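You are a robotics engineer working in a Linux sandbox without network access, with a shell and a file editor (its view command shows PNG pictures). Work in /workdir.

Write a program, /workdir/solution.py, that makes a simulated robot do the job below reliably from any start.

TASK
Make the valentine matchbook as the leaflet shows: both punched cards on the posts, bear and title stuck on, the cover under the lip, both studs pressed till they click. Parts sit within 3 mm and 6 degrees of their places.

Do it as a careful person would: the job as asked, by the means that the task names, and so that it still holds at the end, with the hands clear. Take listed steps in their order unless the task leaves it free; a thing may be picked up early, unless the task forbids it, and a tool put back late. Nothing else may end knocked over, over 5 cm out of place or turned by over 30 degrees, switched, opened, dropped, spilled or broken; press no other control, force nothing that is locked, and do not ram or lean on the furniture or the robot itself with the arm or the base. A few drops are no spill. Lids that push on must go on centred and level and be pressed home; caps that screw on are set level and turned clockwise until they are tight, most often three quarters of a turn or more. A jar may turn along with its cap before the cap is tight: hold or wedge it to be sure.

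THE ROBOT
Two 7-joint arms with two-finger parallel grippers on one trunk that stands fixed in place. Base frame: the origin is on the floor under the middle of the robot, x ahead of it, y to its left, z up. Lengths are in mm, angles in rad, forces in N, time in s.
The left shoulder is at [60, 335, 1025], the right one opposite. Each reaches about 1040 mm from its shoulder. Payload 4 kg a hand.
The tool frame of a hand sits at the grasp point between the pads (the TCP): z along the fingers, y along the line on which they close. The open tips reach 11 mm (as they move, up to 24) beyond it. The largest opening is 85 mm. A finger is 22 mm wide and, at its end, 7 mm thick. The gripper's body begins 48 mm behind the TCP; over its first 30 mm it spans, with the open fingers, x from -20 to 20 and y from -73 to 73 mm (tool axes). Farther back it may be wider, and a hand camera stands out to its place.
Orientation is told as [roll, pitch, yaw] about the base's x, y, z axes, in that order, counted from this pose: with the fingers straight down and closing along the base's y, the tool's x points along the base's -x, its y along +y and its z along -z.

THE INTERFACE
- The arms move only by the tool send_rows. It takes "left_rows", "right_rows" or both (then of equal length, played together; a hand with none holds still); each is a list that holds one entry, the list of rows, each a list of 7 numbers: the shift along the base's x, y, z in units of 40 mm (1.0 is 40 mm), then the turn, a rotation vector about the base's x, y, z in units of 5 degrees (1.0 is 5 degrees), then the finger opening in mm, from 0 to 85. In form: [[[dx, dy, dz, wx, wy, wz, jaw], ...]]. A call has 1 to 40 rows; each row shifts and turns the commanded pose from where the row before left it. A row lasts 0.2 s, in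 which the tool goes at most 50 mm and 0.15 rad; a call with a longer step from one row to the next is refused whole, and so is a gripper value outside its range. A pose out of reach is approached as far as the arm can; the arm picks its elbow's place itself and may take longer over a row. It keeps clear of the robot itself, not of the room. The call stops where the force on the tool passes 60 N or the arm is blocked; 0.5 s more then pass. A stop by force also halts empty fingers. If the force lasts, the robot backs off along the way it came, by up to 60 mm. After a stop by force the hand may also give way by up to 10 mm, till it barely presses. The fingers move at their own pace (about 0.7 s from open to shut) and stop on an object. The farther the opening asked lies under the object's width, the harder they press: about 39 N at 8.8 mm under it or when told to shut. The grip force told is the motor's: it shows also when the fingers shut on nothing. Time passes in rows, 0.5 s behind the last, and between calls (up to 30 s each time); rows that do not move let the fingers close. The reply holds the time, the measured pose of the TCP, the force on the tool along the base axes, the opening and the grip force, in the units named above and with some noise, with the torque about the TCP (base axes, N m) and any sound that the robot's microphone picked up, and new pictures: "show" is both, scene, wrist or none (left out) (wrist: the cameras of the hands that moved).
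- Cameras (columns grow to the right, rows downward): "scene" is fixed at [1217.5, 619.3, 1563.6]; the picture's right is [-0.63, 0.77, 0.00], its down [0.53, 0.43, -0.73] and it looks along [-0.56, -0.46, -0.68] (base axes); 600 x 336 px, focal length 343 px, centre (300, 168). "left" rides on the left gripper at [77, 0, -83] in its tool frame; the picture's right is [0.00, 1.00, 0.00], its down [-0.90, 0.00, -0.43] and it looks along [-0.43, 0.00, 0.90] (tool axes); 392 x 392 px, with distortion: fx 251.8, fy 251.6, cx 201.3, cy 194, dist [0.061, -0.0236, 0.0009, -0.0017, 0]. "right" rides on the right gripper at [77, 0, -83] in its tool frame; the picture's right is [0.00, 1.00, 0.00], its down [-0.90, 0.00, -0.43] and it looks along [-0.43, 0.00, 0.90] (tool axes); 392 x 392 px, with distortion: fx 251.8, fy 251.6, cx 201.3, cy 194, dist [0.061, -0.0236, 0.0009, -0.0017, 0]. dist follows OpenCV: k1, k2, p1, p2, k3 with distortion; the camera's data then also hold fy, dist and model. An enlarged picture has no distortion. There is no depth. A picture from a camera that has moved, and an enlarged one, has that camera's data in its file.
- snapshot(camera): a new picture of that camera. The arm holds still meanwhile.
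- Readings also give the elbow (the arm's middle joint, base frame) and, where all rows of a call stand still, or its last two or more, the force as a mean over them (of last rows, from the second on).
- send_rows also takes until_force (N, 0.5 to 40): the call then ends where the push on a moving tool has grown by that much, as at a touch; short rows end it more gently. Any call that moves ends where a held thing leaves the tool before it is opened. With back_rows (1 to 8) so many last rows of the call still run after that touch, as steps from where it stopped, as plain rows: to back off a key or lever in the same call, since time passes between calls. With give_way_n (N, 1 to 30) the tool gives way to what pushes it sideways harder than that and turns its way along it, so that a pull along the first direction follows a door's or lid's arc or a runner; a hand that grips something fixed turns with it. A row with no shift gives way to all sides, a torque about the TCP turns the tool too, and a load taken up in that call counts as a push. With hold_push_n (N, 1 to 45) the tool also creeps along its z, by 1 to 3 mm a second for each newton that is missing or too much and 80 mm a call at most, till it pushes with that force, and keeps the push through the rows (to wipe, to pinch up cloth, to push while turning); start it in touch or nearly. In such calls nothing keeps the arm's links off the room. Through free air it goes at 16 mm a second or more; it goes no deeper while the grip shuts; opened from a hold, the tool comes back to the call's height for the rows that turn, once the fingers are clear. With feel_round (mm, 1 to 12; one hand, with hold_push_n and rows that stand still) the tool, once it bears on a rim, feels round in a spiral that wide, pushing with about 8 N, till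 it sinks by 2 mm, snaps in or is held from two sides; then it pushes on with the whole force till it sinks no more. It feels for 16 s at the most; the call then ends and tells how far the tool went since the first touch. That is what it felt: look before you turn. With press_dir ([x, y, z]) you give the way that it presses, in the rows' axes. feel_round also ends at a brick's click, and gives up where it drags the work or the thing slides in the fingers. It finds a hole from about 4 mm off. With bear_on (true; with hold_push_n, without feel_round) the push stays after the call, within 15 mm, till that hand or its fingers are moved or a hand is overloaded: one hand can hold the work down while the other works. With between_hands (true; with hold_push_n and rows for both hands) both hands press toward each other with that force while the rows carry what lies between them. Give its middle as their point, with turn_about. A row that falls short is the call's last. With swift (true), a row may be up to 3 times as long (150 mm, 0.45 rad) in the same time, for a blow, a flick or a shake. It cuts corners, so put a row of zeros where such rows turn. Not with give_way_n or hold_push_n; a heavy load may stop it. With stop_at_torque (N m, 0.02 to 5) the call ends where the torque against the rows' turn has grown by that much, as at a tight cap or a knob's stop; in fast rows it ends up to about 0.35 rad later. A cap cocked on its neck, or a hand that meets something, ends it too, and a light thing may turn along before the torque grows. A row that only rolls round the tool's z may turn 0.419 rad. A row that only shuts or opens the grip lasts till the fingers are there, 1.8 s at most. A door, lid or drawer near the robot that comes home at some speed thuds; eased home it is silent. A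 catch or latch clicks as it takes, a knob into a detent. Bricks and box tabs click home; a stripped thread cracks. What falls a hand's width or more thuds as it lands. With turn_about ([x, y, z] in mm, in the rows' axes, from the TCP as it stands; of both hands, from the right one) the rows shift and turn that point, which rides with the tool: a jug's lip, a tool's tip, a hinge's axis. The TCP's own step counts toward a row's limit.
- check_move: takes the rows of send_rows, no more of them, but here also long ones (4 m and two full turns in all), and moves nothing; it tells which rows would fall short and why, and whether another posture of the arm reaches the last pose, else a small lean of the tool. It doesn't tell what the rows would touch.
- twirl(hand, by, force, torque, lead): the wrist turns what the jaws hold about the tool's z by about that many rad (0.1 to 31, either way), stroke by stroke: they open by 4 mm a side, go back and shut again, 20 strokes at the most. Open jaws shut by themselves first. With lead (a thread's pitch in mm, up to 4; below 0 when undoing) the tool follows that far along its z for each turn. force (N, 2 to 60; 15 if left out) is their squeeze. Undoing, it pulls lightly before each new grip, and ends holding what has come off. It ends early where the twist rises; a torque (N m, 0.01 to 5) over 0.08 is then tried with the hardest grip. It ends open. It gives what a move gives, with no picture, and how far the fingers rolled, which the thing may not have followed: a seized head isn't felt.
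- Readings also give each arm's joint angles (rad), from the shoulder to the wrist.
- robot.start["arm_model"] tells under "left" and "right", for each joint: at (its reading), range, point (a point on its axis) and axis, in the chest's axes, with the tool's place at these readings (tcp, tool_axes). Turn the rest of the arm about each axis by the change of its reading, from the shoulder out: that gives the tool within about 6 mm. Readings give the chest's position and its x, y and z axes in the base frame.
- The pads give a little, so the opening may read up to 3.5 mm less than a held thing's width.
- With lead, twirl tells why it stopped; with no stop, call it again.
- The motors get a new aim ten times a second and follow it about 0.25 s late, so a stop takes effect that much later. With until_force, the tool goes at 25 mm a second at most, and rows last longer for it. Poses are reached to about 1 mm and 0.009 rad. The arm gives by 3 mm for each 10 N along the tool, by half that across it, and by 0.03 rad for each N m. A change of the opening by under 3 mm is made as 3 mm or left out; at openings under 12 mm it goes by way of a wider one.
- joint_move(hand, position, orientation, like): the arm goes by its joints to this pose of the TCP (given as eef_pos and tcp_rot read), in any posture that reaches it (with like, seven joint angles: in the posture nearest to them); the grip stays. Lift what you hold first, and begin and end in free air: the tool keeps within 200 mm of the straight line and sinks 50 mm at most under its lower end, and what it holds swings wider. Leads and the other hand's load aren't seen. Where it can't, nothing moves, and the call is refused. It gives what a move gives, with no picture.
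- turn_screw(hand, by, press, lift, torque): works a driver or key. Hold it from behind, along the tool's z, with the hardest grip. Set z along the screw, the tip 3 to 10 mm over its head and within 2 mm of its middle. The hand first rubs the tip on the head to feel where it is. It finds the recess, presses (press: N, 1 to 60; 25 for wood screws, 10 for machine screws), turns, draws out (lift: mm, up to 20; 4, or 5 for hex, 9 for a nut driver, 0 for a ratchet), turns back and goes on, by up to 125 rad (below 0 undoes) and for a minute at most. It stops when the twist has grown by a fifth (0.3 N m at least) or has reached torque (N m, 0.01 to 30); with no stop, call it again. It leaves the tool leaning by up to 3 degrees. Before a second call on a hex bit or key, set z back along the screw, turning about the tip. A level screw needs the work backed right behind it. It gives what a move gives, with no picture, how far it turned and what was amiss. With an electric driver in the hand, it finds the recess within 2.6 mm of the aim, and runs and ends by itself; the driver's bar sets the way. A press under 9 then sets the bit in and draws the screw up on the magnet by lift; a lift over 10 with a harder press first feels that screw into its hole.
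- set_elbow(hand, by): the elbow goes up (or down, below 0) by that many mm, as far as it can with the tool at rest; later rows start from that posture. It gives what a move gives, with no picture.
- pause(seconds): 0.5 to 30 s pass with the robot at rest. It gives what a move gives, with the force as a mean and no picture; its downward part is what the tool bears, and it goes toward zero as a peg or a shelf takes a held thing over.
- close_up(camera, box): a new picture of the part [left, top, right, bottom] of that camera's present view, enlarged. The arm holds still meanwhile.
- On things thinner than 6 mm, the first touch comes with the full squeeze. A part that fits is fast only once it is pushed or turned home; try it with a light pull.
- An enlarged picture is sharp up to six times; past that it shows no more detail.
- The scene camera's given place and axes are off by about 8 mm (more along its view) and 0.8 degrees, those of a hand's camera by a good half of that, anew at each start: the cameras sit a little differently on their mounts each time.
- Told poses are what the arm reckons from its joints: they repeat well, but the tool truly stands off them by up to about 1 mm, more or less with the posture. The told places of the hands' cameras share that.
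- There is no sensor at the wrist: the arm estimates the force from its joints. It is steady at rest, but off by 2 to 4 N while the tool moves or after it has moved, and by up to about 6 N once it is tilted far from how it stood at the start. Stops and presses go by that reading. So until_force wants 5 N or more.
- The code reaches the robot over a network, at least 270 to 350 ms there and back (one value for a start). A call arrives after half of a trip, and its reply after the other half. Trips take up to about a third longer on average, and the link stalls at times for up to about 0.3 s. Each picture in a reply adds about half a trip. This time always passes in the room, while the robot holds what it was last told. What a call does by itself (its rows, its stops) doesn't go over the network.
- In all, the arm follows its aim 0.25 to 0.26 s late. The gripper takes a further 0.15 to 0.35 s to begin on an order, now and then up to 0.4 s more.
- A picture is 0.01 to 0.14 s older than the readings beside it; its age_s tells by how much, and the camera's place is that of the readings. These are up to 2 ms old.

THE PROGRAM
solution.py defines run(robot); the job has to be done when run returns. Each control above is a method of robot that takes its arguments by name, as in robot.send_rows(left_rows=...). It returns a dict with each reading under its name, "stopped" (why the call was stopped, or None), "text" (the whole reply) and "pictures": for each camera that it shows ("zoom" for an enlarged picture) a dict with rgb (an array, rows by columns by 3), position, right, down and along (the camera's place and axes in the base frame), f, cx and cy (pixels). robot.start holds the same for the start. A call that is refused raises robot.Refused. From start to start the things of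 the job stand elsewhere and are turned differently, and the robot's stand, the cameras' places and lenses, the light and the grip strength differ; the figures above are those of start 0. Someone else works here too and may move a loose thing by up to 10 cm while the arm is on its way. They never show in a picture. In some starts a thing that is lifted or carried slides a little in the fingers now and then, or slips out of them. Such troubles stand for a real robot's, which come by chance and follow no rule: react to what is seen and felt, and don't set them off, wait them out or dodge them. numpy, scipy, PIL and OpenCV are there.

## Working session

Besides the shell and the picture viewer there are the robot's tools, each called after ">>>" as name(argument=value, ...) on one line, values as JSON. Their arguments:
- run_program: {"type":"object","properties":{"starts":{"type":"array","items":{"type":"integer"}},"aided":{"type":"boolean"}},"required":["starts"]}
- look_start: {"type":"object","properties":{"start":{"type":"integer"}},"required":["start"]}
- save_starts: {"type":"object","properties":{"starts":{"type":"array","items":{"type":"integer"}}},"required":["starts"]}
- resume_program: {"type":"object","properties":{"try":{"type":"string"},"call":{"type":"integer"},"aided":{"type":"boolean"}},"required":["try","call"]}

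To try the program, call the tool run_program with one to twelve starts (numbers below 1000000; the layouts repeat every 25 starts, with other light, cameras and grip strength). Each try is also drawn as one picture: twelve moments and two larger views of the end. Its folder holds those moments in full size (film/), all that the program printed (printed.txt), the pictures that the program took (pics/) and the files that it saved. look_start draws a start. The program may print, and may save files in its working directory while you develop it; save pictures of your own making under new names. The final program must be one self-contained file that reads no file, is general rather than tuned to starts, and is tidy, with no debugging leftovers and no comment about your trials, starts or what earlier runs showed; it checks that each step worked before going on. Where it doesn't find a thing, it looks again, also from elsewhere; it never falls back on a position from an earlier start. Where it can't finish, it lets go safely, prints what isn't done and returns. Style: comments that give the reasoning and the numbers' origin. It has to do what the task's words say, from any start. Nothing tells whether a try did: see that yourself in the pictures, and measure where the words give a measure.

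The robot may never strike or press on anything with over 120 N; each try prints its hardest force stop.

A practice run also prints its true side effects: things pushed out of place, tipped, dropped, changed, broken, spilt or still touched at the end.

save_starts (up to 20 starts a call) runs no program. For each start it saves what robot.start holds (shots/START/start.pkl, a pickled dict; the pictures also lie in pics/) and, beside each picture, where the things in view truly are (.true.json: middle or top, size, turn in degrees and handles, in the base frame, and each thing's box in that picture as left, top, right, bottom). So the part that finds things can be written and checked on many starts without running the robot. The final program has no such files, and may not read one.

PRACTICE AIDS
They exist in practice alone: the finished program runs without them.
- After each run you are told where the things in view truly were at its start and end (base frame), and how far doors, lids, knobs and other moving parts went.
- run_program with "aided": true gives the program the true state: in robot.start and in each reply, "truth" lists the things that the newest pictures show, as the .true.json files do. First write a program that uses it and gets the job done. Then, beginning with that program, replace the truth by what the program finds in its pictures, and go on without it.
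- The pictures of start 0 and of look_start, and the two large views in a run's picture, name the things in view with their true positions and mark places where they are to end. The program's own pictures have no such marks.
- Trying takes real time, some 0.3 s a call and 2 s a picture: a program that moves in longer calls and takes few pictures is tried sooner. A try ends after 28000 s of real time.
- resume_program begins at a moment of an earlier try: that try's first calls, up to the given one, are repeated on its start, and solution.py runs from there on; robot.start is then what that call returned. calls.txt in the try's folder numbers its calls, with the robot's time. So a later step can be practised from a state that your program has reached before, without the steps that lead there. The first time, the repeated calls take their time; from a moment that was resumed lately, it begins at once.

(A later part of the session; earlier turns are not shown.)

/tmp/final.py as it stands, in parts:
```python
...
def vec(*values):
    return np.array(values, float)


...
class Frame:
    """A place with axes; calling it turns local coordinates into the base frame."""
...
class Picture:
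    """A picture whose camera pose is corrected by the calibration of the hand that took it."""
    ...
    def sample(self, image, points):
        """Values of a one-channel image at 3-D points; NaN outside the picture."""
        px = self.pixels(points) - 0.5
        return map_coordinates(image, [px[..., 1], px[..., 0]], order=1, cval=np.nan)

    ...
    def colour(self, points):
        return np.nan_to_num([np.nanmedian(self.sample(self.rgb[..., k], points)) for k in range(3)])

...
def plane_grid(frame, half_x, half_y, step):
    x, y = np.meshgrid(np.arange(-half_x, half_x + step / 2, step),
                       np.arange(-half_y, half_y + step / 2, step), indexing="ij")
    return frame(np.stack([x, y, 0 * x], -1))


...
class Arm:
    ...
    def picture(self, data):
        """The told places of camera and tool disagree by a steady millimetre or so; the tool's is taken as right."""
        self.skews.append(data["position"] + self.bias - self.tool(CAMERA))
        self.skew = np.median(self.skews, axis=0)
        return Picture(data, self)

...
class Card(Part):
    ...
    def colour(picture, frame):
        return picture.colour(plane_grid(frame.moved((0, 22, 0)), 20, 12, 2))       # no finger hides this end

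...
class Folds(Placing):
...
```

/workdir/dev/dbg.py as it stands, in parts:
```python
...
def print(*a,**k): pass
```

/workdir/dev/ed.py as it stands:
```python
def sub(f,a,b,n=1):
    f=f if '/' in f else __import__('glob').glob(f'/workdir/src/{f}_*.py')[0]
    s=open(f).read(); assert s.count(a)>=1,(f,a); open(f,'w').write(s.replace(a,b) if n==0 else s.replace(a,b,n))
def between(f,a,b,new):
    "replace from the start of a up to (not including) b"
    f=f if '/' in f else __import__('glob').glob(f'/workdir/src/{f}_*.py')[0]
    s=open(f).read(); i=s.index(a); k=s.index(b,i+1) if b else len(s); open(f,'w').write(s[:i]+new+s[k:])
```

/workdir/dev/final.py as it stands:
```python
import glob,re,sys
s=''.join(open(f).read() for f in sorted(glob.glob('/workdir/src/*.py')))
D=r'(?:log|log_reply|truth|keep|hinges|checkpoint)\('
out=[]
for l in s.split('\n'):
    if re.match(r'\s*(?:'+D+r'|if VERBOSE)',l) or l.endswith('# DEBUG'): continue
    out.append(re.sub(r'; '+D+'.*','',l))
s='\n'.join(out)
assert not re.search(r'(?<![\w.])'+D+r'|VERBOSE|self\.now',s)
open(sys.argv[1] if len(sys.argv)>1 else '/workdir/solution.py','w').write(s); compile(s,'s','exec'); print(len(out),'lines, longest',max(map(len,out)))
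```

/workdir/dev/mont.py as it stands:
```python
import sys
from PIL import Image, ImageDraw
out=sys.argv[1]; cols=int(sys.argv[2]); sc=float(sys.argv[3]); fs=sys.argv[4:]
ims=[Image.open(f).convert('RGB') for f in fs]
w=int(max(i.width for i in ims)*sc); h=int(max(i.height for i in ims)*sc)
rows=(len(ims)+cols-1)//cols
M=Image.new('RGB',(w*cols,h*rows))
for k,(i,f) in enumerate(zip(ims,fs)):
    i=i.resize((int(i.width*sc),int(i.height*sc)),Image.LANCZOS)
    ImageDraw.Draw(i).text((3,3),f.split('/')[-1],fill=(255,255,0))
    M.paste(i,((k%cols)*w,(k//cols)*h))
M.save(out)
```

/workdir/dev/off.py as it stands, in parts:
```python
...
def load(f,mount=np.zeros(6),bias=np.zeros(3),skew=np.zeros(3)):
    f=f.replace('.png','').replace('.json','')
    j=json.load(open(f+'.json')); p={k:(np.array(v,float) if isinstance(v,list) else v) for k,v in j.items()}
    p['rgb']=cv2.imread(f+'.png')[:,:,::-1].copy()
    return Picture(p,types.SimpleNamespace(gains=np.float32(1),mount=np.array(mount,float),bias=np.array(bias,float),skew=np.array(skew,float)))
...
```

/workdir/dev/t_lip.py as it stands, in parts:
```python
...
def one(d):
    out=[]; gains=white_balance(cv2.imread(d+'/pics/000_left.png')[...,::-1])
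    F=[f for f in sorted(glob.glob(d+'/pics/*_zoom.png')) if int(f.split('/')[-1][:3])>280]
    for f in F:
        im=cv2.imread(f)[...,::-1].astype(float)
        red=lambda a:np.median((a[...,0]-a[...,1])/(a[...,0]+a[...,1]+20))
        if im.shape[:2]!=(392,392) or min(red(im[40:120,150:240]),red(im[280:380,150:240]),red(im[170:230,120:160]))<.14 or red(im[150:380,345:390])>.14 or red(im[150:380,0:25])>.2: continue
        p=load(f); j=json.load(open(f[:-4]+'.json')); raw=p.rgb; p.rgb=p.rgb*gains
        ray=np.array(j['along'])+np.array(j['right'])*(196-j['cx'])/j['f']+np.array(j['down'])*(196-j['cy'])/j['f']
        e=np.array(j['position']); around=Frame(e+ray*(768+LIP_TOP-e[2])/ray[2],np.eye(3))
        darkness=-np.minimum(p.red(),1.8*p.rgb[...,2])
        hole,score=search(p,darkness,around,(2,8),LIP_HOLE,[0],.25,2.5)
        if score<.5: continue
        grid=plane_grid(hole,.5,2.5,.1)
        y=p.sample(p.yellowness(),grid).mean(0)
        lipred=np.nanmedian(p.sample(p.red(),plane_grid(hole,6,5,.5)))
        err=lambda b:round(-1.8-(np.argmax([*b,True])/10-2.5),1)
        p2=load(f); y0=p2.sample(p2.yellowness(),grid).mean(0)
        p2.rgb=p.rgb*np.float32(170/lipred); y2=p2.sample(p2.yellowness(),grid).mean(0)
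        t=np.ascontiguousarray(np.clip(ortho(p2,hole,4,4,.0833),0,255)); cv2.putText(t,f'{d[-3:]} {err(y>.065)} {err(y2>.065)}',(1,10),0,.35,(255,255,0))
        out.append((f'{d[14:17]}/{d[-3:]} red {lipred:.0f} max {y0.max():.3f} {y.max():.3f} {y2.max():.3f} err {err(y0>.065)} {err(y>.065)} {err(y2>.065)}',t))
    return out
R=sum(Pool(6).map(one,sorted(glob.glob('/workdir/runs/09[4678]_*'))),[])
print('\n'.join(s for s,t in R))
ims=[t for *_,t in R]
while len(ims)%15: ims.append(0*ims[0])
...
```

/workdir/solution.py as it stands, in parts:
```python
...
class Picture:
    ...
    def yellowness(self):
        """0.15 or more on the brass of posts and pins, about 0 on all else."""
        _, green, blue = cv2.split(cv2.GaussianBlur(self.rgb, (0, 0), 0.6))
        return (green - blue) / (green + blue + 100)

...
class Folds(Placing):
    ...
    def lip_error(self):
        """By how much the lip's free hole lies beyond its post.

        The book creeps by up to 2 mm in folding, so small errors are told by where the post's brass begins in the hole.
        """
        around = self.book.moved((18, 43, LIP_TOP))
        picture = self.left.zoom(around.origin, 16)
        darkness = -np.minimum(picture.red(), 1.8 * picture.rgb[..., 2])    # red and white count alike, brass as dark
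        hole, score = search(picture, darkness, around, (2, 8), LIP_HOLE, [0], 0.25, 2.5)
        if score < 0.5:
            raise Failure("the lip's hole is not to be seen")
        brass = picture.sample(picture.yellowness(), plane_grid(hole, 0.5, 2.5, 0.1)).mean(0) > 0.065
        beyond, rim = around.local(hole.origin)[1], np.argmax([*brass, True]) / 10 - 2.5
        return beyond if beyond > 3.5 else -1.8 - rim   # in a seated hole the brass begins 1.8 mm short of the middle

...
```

View /tmp/m.png

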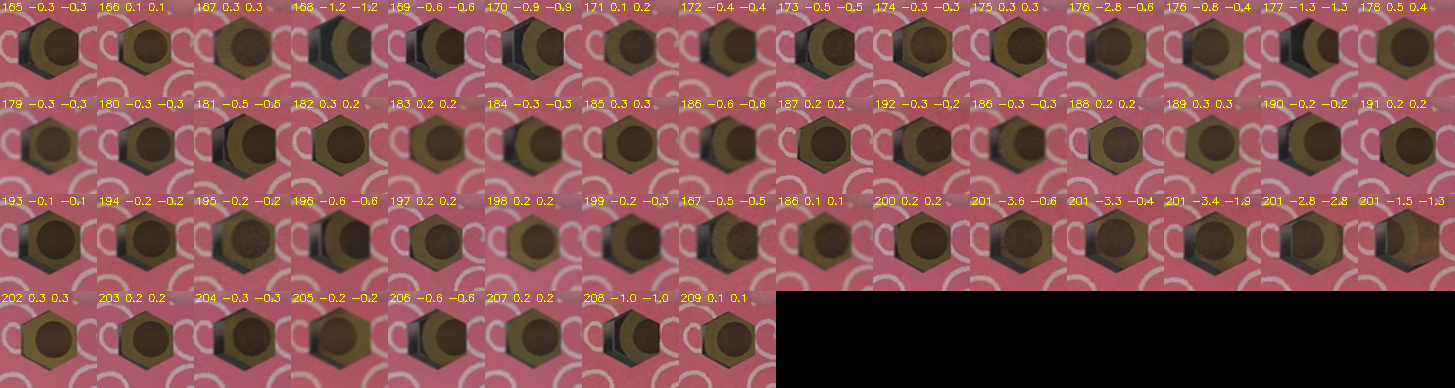

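```bash
cd /workdir && python3 - <<'P'
s=open('dev/t_lip.py').read()
s=s.replace("max {y0.max():.3f} {y.max():.3f} {y2.max():.3f} err {err(y0>.065)} {err(y>.065)} {err(y2>.065)}'","'+' '.join(str(err(y>k*lipred/170)) for k in (.025,.035,.045,.055,.065))+' / '+' '.join(str(err(y>k)) for k in (.03,.04,.05))")
s=s.replace("print('\\n'.join(s for s,t in R))","print('\\n'.join(s[4:] for s,t in R))")
open('dev/t_lip.py','w').write(s)
P
python3 dev/t_lip.py | paste - -
```

```text
165 red 143 -0.1 -0.2 -0.2 -0.2 -0.3 / -0.2 -0.2 -0.3	166 red 173 0.2 0.2 0.1 0.1 0.1 / 0.2 0.2 0.1
167 red 158 0.4 0.4 0.4 0.3 0.3 / 0.4 0.4 0.4	168 red 157 -1.1 -1.1 -1.1 -1.2 -1.2 / -1.1 -1.1 -1.2
169 red 178 -0.5 -0.5 -0.6 -0.6 -0.6 / -0.5 -0.5 -0.6	170 red 157 -0.7 -0.8 -0.8 -0.8 -0.9 / -0.8 -0.8 -0.8
171 red 165 0.3 0.2 0.2 0.2 0.2 / 0.3 0.2 0.2	172 red 174 -0.2 -0.3 -0.3 -0.4 -0.4 / -0.2 -0.3 -0.3
173 red 156 -0.3 -0.4 -0.4 -0.4 -0.5 / -0.4 -0.4 -0.4	174 red 151 -0.1 -0.2 -0.2 -0.2 -0.3 / -0.1 -0.2 -0.2
175 red 175 0.4 0.3 0.3 0.3 0.3 / 0.3 0.3 0.3	176 red 135 -0.2 -0.3 -0.4 -0.4 -0.5 / -0.3 -0.4 -0.5
176 red 135 -0.1 -0.2 -0.2 -0.3 -0.4 / -0.2 -0.2 -0.3	177 red 175 -1.1 -1.2 -1.2 -1.2 -1.3 / -1.2 -1.2 -1.2
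178 red 197 0.6 0.5 0.5 0.5 0.4 / 0.6 0.5 0.5	179 red 166 -0.1 -0.1 -0.2 -0.2 -0.3 / -0.1 -0.2 -0.2
180 red 194 -0.2 -0.2 -0.3 -0.3 -0.4 / -0.2 -0.2 -0.3	181 red 219 -0.4 -0.4 -0.4 -0.5 -0.5 / -0.3 -0.4 -0.4
182 red 205 0.3 0.3 0.3 0.3 0.2 / 0.3 0.3 0.3	183 red 167 0.3 0.3 0.3 0.2 0.2 / 0.3 0.3 0.2
184 red 170 -0.1 -0.2 -0.2 -0.3 -0.3 / -0.2 -0.2 -0.3	185 red 181 0.4 0.4 0.3 0.3 0.3 / 0.4 0.3 0.3
186 red 173 -0.4 -0.4 -0.5 -0.5 -0.6 / -0.4 -0.5 -0.5	187 red 170 0.3 0.3 0.3 0.2 0.2 / 0.3 0.3 0.3
192 red 146 -0.1 -0.1 -0.1 -0.2 -0.2 / -0.1 -0.2 -0.2	186 red 171 -0.1 -0.1 -0.2 -0.2 -0.3 / -0.1 -0.2 -0.2
188 red 148 0.3 0.3 0.3 0.3 0.2 / 0.3 0.3 0.2	189 red 169 0.4 0.4 0.3 0.3 0.3 / 0.4 0.4 0.3
190 red 173 0.0 0.0 -0.1 -0.1 -0.2 / 0.0 -0.1 -0.1	191 red 176 0.3 0.2 0.2 0.2 0.2 / 0.3 0.2 0.2
193 red 202 0.0 -0.1 -0.1 -0.1 -0.2 / 0.0 -0.1 -0.1	194 red 181 0.0 -0.1 -0.1 -0.2 -0.2 / -0.1 -0.1 -0.1
195 red 150 0.0 0.0 -0.1 -0.1 -0.2 / 0.0 -0.1 -0.1	196 red 190 -0.4 -0.5 -0.5 -0.6 -0.6 / -0.4 -0.5 -0.5
197 red 181 0.3 0.3 0.2 0.2 0.2 / 0.3 0.3 0.2	198 red 163 0.3 0.3 0.2 0.2 0.2 / 0.3 0.3 0.2
199 red 223 -0.1 -0.2 -0.2 -0.3 -0.3 / -0.1 -0.1 -0.2	167 red 154 -0.4 -0.4 -0.4 -0.5 -0.5 / -0.4 -0.4 -0.5
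186 red 172 0.2 0.2 0.2 0.1 0.1 / 0.2 0.2 0.2	200 red 177 0.3 0.3 0.2 0.2 0.2 / 0.3 0.3 0.2
201 red 119 -0.2 -0.3 -0.3 -0.4 -0.5 / -0.3 -0.4 -0.5	201 red 115 -0.1 -0.1 -0.2 -0.2 -0.3 / -0.2 -0.3 -0.3
201 red 110 -0.2 -0.3 -0.4 -0.5 -0.5 / -0.4 -0.5 -1.9	201 red 134 -0.3 -0.4 -0.5 -0.5 -0.8 / -0.4 -0.5 -0.7
201 red 125 -0.2 -0.3 -0.3 -0.4 -1.2 / -0.3 -0.4 -1.2	202 red 168 0.4 0.3 0.3 0.3 0.3 / 0.3 0.3 0.3
203 red 183 0.3 0.2 0.2 0.2 0.2 / 0.3 0.2 0.2	204 red 172 -0.1 -0.2 -0.2 -0.3 -0.3 / -0.2 -0.2 -0.2
205 red 177 0.0 -0.1 -0.1 -0.2 -0.3 / 0.0 -0.1 -0.1	206 red 195 -0.5 -0.5 -0.6 -0.6 -0.6 / -0.5 -0.5 -0.6
207 red 166 0.3 0.3 0.3 0.3 0.2 / 0.3 0.3 0.3	208 red 155 -0.8 -0.8 -0.9 -0.9 -1.0 / -0.8 -0.9 -0.9
209 red 177 0.2 0.2 0.1 0.1 0.1 / 0.2 0.2 0.1	
```

```bash
cd /workdir && python3 - <<'P'
import sys; sys.path.insert(0,'dev')
from ed import *
sub('e','''        brass = picture.sample(picture.yellowness(), plane_grid(hole, 0.5, 2.5, 0.1)).mean(0) > 0.065
''','''        limit = picture.colour(plane_grid(hole, 6, 5, 0.5))[0] / 5000       # half of what shaded brass gives in this light
        brass = picture.sample(picture.yellowness(), plane_grid(hole, 0.5, 2.5, 0.1)).mean(0) > limit
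''')
sub('e','''-1.8 - rim   # in a seated hole the brass begins 1.8 mm short''','''-1.9 - rim   # in a seated hole the brass begins 1.9 mm short''')
P
python3 dev/final.py && cp solution.py /tmp/final_099.py && diff /tmp/final_098.py solution.py; grep -nE "log\(|keep\(|truth|DEBUG|open\(|checkpoint|hinges" solution.py; python3 - <<'P'
import sys,json,types,cv2,numpy as np
sys.path.insert(0,'/workdir'); import solution as S
for d,n in (('098_start201',309),('098_start201',319),('098_start200',None)):
    if n is None: continue
    f=f'/workdir/runs/{d}/pics/{n}_zoom'; j={k:(np.array(v,float) if isinstance(v,list) else v) for k,v in json.load(open(f+'.json')).items()}; j['rgb']=cv2.imread(f+'.png')[...,::-1].copy()
    p=S.Picture(j,types.SimpleNamespace(gains=np.float32([1,1,1.05]),mount=np.zeros(6),bias=np.zeros(3),skew=np.zeros(3)))
    ray=j['along']+j['right']*(196-j['cx'])/j['f']+j['down']*(196-j['cy'])/j['f']; c=j['position']+ray*(768+S.LIP_TOP-j['position'][2])/ray[2]
    me=types.SimpleNamespace(book=S.Frame(c-S.vec(18,43,S.LIP_TOP),np.eye(3)),left=types.SimpleNamespace(zoom=lambda *a:p))
    print(S.Folds.lip_error(me))
P
```

```text
1861 lines, longest 130
1381c1381,1382
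<         brass = picture.sample(picture.yellowness(), plane_grid(hole, 0.5, 2.5, 0.1)).mean(0) > 0.065
---
>         limit = picture.colour(plane_grid(hole, 6, 5, 0.5))[0] / 5000       # half of what shaded brass gives in this light
>         brass = picture.sample(picture.yellowness(), plane_grid(hole, 0.5, 2.5, 0.1)).mean(0) > limit
1383c1384
<         return beyond if beyond > 3.5 else -1.8 - rim   # in a seated hole the brass begins 1.8 mm short of the middle
---
>         return beyond if beyond > 3.5 else -1.9 - rim   # in a seated hole the brass begins 1.9 mm short of the middle
123:    logs = np.log(np.float32(rgb) + 10)
-0.3999999999999999
-0.3999999999999999
```

>>> run_program(starts=[201,210,211,212,213,214,215])

```text
start 201: the program ran to its end; ended at 876 s after 385 calls; force stops 0; side effects: none; picture: runs/099_start201/film.png
truly, at the start (base frame, mm): blue punched card middle [675.0, 155.0, 771.0], turned 178.0 degrees; pink punched card middle [675.0, -275.0, 771.0], turned -178.0 degrees; padded bear sticker middle [580.0, 139.0, 771.0], turned -180.0 degrees; padded title sticker middle [580.0, -295.0, 771.0], turned -180.0 degrees; red press stud middle [588.0, 52.0, 766.0], turned -38.0 degrees; red press stud middle [722.0, -56.0, 766.0], turned 81.0 degrees; matchbook leaflet middle [633.0, 479.0, 883.0], turned -95.0 degrees; cream library card middle [832.0, 415.0, 750.0], turned -93.0 degrees; pink library card middle [835.0, 335.0, 750.0], turned -86.0 degrees; blue library card middle [835.0, 495.0, 750.0], turned -88.0 degrees; matchbook wrap front cover middle [640.0, -133.0, 768.0], turned to -0.0 degrees (shut 90.0, open 0.0); matchbook wrap spine middle [640.0, -85.0, 768.0], turned to -0.0 degrees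 (shut 90.0, open 0.0); purple library card middle [832.0, 575.0, 750.0], turned -95.0 degrees; matchbook wrap middle [640.0, -30.0, 768.0], turned -180.0 degrees; grey project board middle [635.0, -60.0, 760.0], turned -90.0 degrees; matchbook wrap lip middle [640.0, 41.0, 768.0], turned to 0.0 degrees (shut 90.0, open 0.0)
truly, at the end (base frame, mm): blue punched card middle [642.0, -24.0, 770.0], turned 179.0 degrees; padded bear sticker middle [641.0, -34.0, 773.0], turned 179.0 degrees; padded title sticker middle [641.0, -62.0, 777.0], turned 179.0 degrees; matchbook leaflet middle [633.0, 479.0, 883.0], turned -95.0 degrees
truly, parts that move: matchbook wrap front cover turns from 90 (shut) to 0 (open) degrees: -0 at the start, -0 to 99.6 on the way, 97.9 at the end; matchbook wrap spine turns from 90 (shut) to 0 (open) degrees: -0 at the start, -2.2 to 118.4 on the way, 81.5 at the end; matchbook wrap lip turns from 90 (shut) to 0 (open) degrees: 0 at the start, 0 to 95.5 on the way, 76.8 at the end; matchbook wrap foot fold turns from 90 (shut) to 0 (open) degrees: 0 at the start, -0.4 to 116 on the way, 101.1 at the end
trouble: something slipped out of the right hand

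start 210: the program ran to its end; ended at 768 s after 367 calls; force stops 0; side effects: none; picture: runs/099_start210/film.png
truly, at the start (base frame, mm): blue punched card middle [675.0, 155.0, 771.0], turned 178.0 degrees; pink punched card middle [675.0, -275.0, 771.0], turned -178.0 degrees; padded bear sticker middle [580.0, 138.0, 771.0], turned 180.0 degrees; padded title sticker middle [580.0, -295.0, 771.0], turned 180.0 degrees; red press stud middle [543.0, 54.0, 766.0], turned -96.0 degrees; red press stud middle [613.0, 99.0, 766.0], turned 103.0 degrees; matchbook wrap front cover middle [640.0, -133.0, 768.0], turned to -0.0 degrees (shut 90.0, open 0.0); matchbook wrap spine middle [640.0, -86.0, 768.0], turned to -0.0 degrees (shut 90.0, open 0.0); grey project board middle [635.0, -60.0, 760.0], turned -90.0 degrees; matchbook wrap middle [640.0, -30.0, 768.0], turned 180.0 degrees; matchbook wrap foot fold middle [640.0, 26.0, 768.0], turned to 0.0 degrees (shut 90.0, open 0.0); matchbook wrap lip middle [640.0, 41.0, 768.0], turned to 0.0 degrees (shut 90.0, open 0.0); floral card scrap middle [836.0, -204.0, 756.0], turned -92.0 degrees; matchbook leaflet middle [643.0, 484.0, 883.0], turned -95.0 degrees
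truly, at the end (base frame, mm): blue punched card middle [639.0, -26.0, 770.0], turned 180.0 degrees; padded bear sticker middle [639.0, -36.0, 773.0], turned 179.0 degrees; padded title sticker middle [639.0, -63.0, 777.0], turned 180.0 degrees; red press stud middle [621.0, 15.0, 780.0], turned -99.0 degrees; red press stud middle [657.0, 15.0, 780.0], turned 102.0 degrees; matchbook leaflet middle [643.0, 484.0, 883.0], turned -95.0 degrees
truly, parts that move: matchbook wrap front cover turns from 90 (shut) to 0 (open) degrees: -0 at the start, -0 to 96.5 on the way, 92.5 at the end; matchbook wrap spine turns from 90 (shut) to 0 (open) degrees: -0 at the start, -2.1 to 118.7 on the way, 87 at the end; matchbook wrap foot fold turns from 90 (shut) to 0 (open) degrees: 0 at the start, -0.4 to 116.3 on the way, 101 at the end; matchbook wrap lip turns from 90 (shut) to 0 (open) degrees: 0 at the start, 0 to 94.7 on the way, 76.9 at the end

start 211: the program ran to its end; ended at 790 s after 368 calls; force stops 0; side effects: none; picture: runs/099_start211/film.png
truly, at the start (base frame, mm): blue punched card middle [725.0, 105.0, 771.0], turned 178.0 degrees; pink punched card middle [725.0, -325.0, 771.0], turned -178.0 degrees; padded bear sticker middle [630.0, 88.0, 771.0], turned 180.0 degrees; padded title sticker middle [630.0, -345.0, 771.0], turned 180.0 degrees; red press stud middle [769.0, -140.0, 766.0], turned 17.0 degrees; red press stud middle [609.0, -65.0, 766.0], turned -20.0 degrees; matchbook wrap front cover middle [690.0, -183.0, 768.0], turned to -0.0 degrees (shut 90.0, open 0.0); matchbook wrap spine middle [690.0, -136.0, 768.0], turned to -0.0 degrees (shut 90.0, open 0.0); grey project board middle [685.0,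 -110.0, 760.0], turned -90.0 degrees; matchbook wrap middle [690.0, -80.0, 768.0], turned 180.0 degrees; matchbook wrap foot fold middle [690.0, -24.0, 768.0], turned to 0.0 degrees (shut 90.0, open 0.0); matchbook leaflet middle [663.0, 400.0, 883.0], turned -93.0 degrees; matchbook wrap lip middle [690.0, -9.0, 768.0], turned to 0.0 degrees (shut 90.0, open 0.0)
truly, at the end (base frame, mm): blue punched card middle [695.0, -78.0, 770.0], turned 180.0 degrees; padded bear sticker middle [694.0, -87.0, 773.0], turned 179.0 degrees; padded title sticker middle [694.0, -114.0, 777.0], turned 180.0 degrees; red press stud middle [676.0, -36.0, 780.0], turned -21.0 degrees; matchbook leaflet middle [663.0, 400.0, 883.0], turned -93.0 degrees
truly, parts that move: matchbook wrap front cover turns from 90 (shut) to 0 (open) degrees: -0 at the start, -0 to 95.8 on the way, 93.5 at the end; matchbook wrap spine turns from 90 (shut) to 0 (open) degrees: -0 at the start, -1.9 to 117.9 on the way, 86 at the end; matchbook wrap foot fold turns from 90 (shut) to 0 (open) degrees: 0 at the start, -0.1 to 114.6 on the way, 101.4 at the end; matchbook wrap lip turns from 90 (shut) to 0 (open) degrees: 0 at the start, 0 to 94.5 on the way, 76.5 at the end

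start 212: the program ran to its end; ended at 799 s after 389 calls; force stops 0; side effects: none; picture: runs/099_start212/film.png
truly, at the start (base frame, mm): blue punched card middle [725.0, 155.0, 771.0], turned 178.0 degrees; pink punched card middle [725.0, -275.0, 771.0], turned -178.0 degrees; padded bear sticker middle [630.0, 138.0, 771.0], turned 180.0 degrees; padded title sticker middle [630.0, -295.0, 771.0], turned 180.0 degrees; red press stud middle [634.0, -9.0, 766.0], turned 163.0 degrees; red press stud middle [758.0, -90.0, 766.0], turned 4.0 degrees; matchbook leaflet middle [675.0, 463.0, 883.0], turned -95.0 degrees; matchbook wrap lip middle [690.0, 41.0, 768.0], turned to 0.0 degrees (shut 90.0, open 0.0); matchbook wrap front cover middle [690.0, -133.0, 768.0], turned to -0.0 degrees (shut 90.0, open 0.0); matchbook wrap foot fold middle [690.0, 26.0, 768.0], turned to 0.0 degrees (shut 90.0, open 0.0); matchbook wrap spine middle [690.0, -86.0, 768.0], turned to -0.0 degrees (shut 90.0, open 0.0)
truly, at the end (base frame, mm): blue punched card middle [691.0, -27.0, 770.0], turned 179.0 degrees; padded bear sticker middle [690.0, -37.0, 773.0], turned 179.0 degrees; padded title sticker middle [692.0, -65.0, 777.0], turned -180.0 degrees; red press stud middle [673.0, 14.0, 780.0], turned 163.0 degrees; red press stud middle [709.0, 14.0, 780.0], turned 5.0 degrees; matchbook leaflet middle [675.0, 463.0, 883.0], turned -95.0 degrees
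truly, parts that move: matchbook wrap lip turns from 90 (shut) to 0 (open) degrees: 0 at the start, 0 to 95.7 on the way, 76.8 at the end; matchbook wrap front cover turns from 90 (shut) to 0 (open) degrees: -0 at the start, -0 to 95.9 on the way, 93.9 at the end; matchbook wrap foot fold turns from 90 (shut) to 0 (open) degrees: 0 at the start, -0.3 to 117.6 on the way, 101.1 at the end; matchbook wrap spine turns from 90 (shut) to 0 (open) degrees: -0 at the start, -1.3 to 118.6 on the way, 85.6 at the end
trouble: something slipped out of the left hand

start 213: the program ran to its end; ended at 861 s after 399 calls; force stops 0; side effects: none; picture: runs/099_start213/film.png
truly, at the start (base frame, mm): blue punched card middle [675.0, 155.0, 771.0], turned 178.0 degrees; pink punched card middle [675.0, -275.0, 771.0], turned -178.0 degrees; padded bear sticker middle [580.0, 138.0, 771.0], turned 180.0 degrees; padded title sticker middle [580.0, -295.0, 771.0], turned 180.0 degrees; red press stud middle [558.0, 25.0, 766.0], turned 20.0 degrees; red press stud middle [575.0, -80.0, 766.0], turned -115.0 degrees; matchbook wrap spine middle [640.0, -86.0, 768.0], turned to -0.0 degrees (shut 90.0, open 0.0); matchbook wrap front cover middle [640.0, -133.0, 768.0], turned to -0.0 degrees (shut 90.0, open 0.0); matchbook wrap middle [640.0, -30.0, 768.0], turned 180.0 degrees; grey project board middle [635.0, -60.0, 760.0], turned -90.0 degrees; matchbook wrap foot fold middle [640.0, 26.0, 768.0], turned to 0.0 degrees (shut 90.0, open 0.0); matchbook leaflet middle [649.0, 505.0, 883.0], turned -91.0 degrees; matchbook wrap lip middle [640.0, 41.0, 768.0], turned to 0.0 degrees (shut 90.0, open 0.0)
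truly, at the end (base frame, mm): blue punched card middle [642.0, -28.0, 770.0], turned 179.0 degrees; padded bear sticker middle [642.0, -38.0, 773.0], turned 179.0 degrees; padded title sticker middle [642.0, -66.0, 777.0], turned 179.0 degrees; red press stud middle [660.0, 13.0, 780.0], turned 25.0 degrees; matchbook leaflet middle [649.0, 505.0, 883.0], turned -91.0 degrees
truly, parts that move: matchbook wrap spine turns from 90 (shut) to 0 (open) degrees: -0 at the start, -1.9 to 119.1 on the way, 83.3 at the end; matchbook wrap front cover turns from 90 (shut) to 0 (open) degrees: -0 at the start, -1.1 to 99.4 on the way, 96.2 at the end; matchbook wrap foot fold turns from 90 (shut) to 0 (open) degrees: 0 at the start, 0 to 113.4 on the way, 101.4 at the end; matchbook wrap lip turns from 90 (shut) to 0 (open) degrees: 0 at the start, 0 to 95.2 on the way, 76.5 at the end
trouble: something slipped out of the right hand

start 214: the program ran to its end; ended at 761 s after 363 calls; force stops 0; side effects: none; picture: runs/099_start214/film.png
truly, at the start (base frame, mm): blue punched card middle [725.0, 55.0, 771.0], turned 178.0 degrees; pink punched card middle [725.0, -375.0, 771.0], turned -178.0 degrees; padded bear sticker middle [630.0, 39.0, 771.0], turned -180.0 degrees; padded title sticker middle [630.0, -395.0, 771.0], turned -180.0 degrees; red press stud middle [797.0, -336.0, 758.0], turned -55.0 degrees; red press stud middle [620.0, -85.0, 766.0], turned 143.0 degrees; matchbook leaflet middle [686.0, 386.0, 883.0], turned -88.0 degrees; matchbook wrap front cover middle [690.0, -233.0, 768.0], turned to -0.0 degrees (shut 90.0, open 0.0); matchbook wrap spine middle [690.0, -185.0, 768.0], turned to -0.0 degrees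 (shut 90.0, open 0.0); grey project board middle [685.0, -160.0, 760.0], turned -90.0 degrees; matchbook wrap middle [690.0, -130.0, 768.0], turned -180.0 degrees; matchbook wrap foot fold middle [690.0, -74.0, 768.0], turned to 0.0 degrees (shut 90.0, open 0.0); matchbook wrap lip middle [690.0, -59.0, 768.0], turned to 0.0 degrees (shut 90.0, open 0.0)
truly, at the end (base frame, mm): blue punched card middle [692.0, -127.0, 770.0], turned 178.0 degrees; padded bear sticker middle [691.0, -136.0, 773.0], turned 178.0 degrees; padded title sticker middle [690.0, -163.0, 777.0], turned 178.0 degrees; red press stud middle [712.0, -86.0, 780.0], turned 3.0 degrees; red press stud middle [676.0, -85.0, 780.0], turned 143.0 degrees; matchbook leaflet middle [686.0, 386.0, 883.0], turned -88.0 degrees
truly, parts that move: matchbook wrap front cover turns from 90 (shut) to 0 (open) degrees: -0 at the start, -0 to 95.6 on the way, 91.6 at the end; matchbook wrap spine turns from 90 (shut) to 0 (open) degrees: -0 at the start, -1.6 to 118.6 on the way, 87.9 at the end; matchbook wrap foot fold turns from 90 (shut) to 0 (open) degrees: 0 at the start, 0 to 117.9 on the way, 100.9 at the end; matchbook wrap lip turns from 90 (shut) to 0 (open) degrees: 0 at the start, 0 to 94 on the way, 77 at the end

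start 215: the program ran to its end; ended at 882 s after 408 calls; force stops 0; side effects: none; picture: runs/099_start215/film.png
truly, at the start (base frame, mm): blue punched card middle [675.0, 205.0, 771.0], turned 178.0 degrees; pink punched card middle [675.0, -225.0, 771.0], turned -178.0 degrees; padded bear sticker middle [580.0, 188.0, 771.0], turned 180.0 degrees; padded title sticker middle [580.0, -245.0, 771.0], turned 180.0 degrees; red press stud middle [565.0, 82.0, 766.0], turned 157.0 degrees; red press stud middle [663.0, -145.0, 766.0], turned -61.0 degrees; matchbook leaflet middle [639.0, 502.0, 883.0], turned -90.0 degrees; matchbook wrap front cover middle [640.0, -83.0, 768.0], turned to -0.0 degrees (shut 90.0, open 0.0); matchbook wrap spine middle [640.0, -36.0, 768.0], turned to -0.0 degrees (shut 90.0, open 0.0); grey project board middle [635.0, -10.0, 760.0], turned -90.0 degrees; matchbook wrap middle [640.0, 20.0, 768.0], turned 180.0 degrees; matchbook wrap foot fold middle [640.0, 76.0, 768.0], turned to 0.0 degrees (shut 90.0, open 0.0); matchbook wrap lip middle [640.0, 91.0, 768.0], turned to 0.0 degrees (shut 90.0, open 0.0)
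truly, at the end (base frame, mm): blue punched card middle [642.0, 23.0, 770.0], turned 180.0 degrees; padded bear sticker middle [642.0, 14.0, 773.0], turned 179.0 degrees; padded title sticker middle [642.0, -15.0, 777.0], turned -180.0 degrees; red press stud middle [660.0, 63.0, 780.0], turned -6.0 degrees; matchbook leaflet middle [639.0, 502.0, 883.0], turned -90.0 degrees
truly, parts that move: matchbook wrap front cover turns from 90 (shut) to 0 (open) degrees: -0 at the start, -0.4 to 96.4 on the way, 94.5 at the end; matchbook wrap spine turns from 90 (shut) to 0 (open) degrees: -0 at the start, -1.6 to 119.5 on the way, 85 at the end; matchbook wrap foot fold turns from 90 (shut) to 0 (open) degrees: 0 at the start, -0.3 to 117.4 on the way, 101.2 at the end; matchbook wrap lip turns from 90 (shut) to 0 (open) degrees: 0 at the start, 0 to 90.4 on the way, 76.7 at the end
trouble: no stud is to be seen where one should be
```

```bash
cd /workdir; cmp solution.py /tmp/final_099.py && echo same; L=$(for d in runs/099_*; do ls $d/pics/*_zoom.png | tail -2 | head -1; done); python3 dev/mont.py /tmp/m2.png 4 0.8 $L
```

```text
same
```

View /tmp/m2.png

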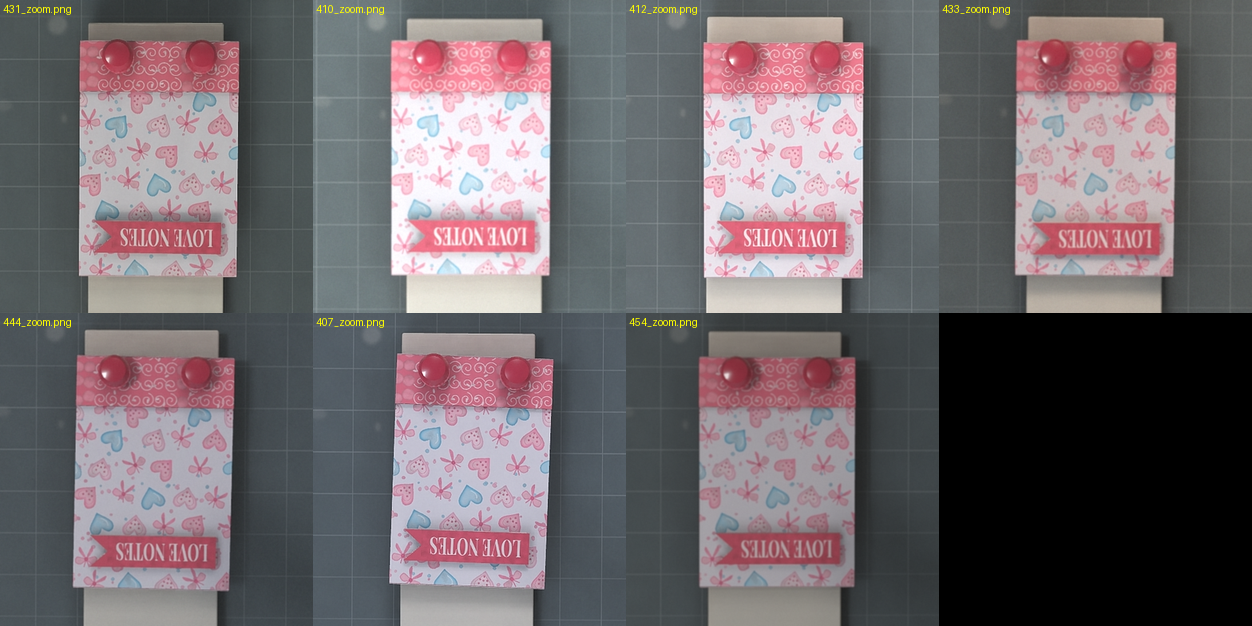

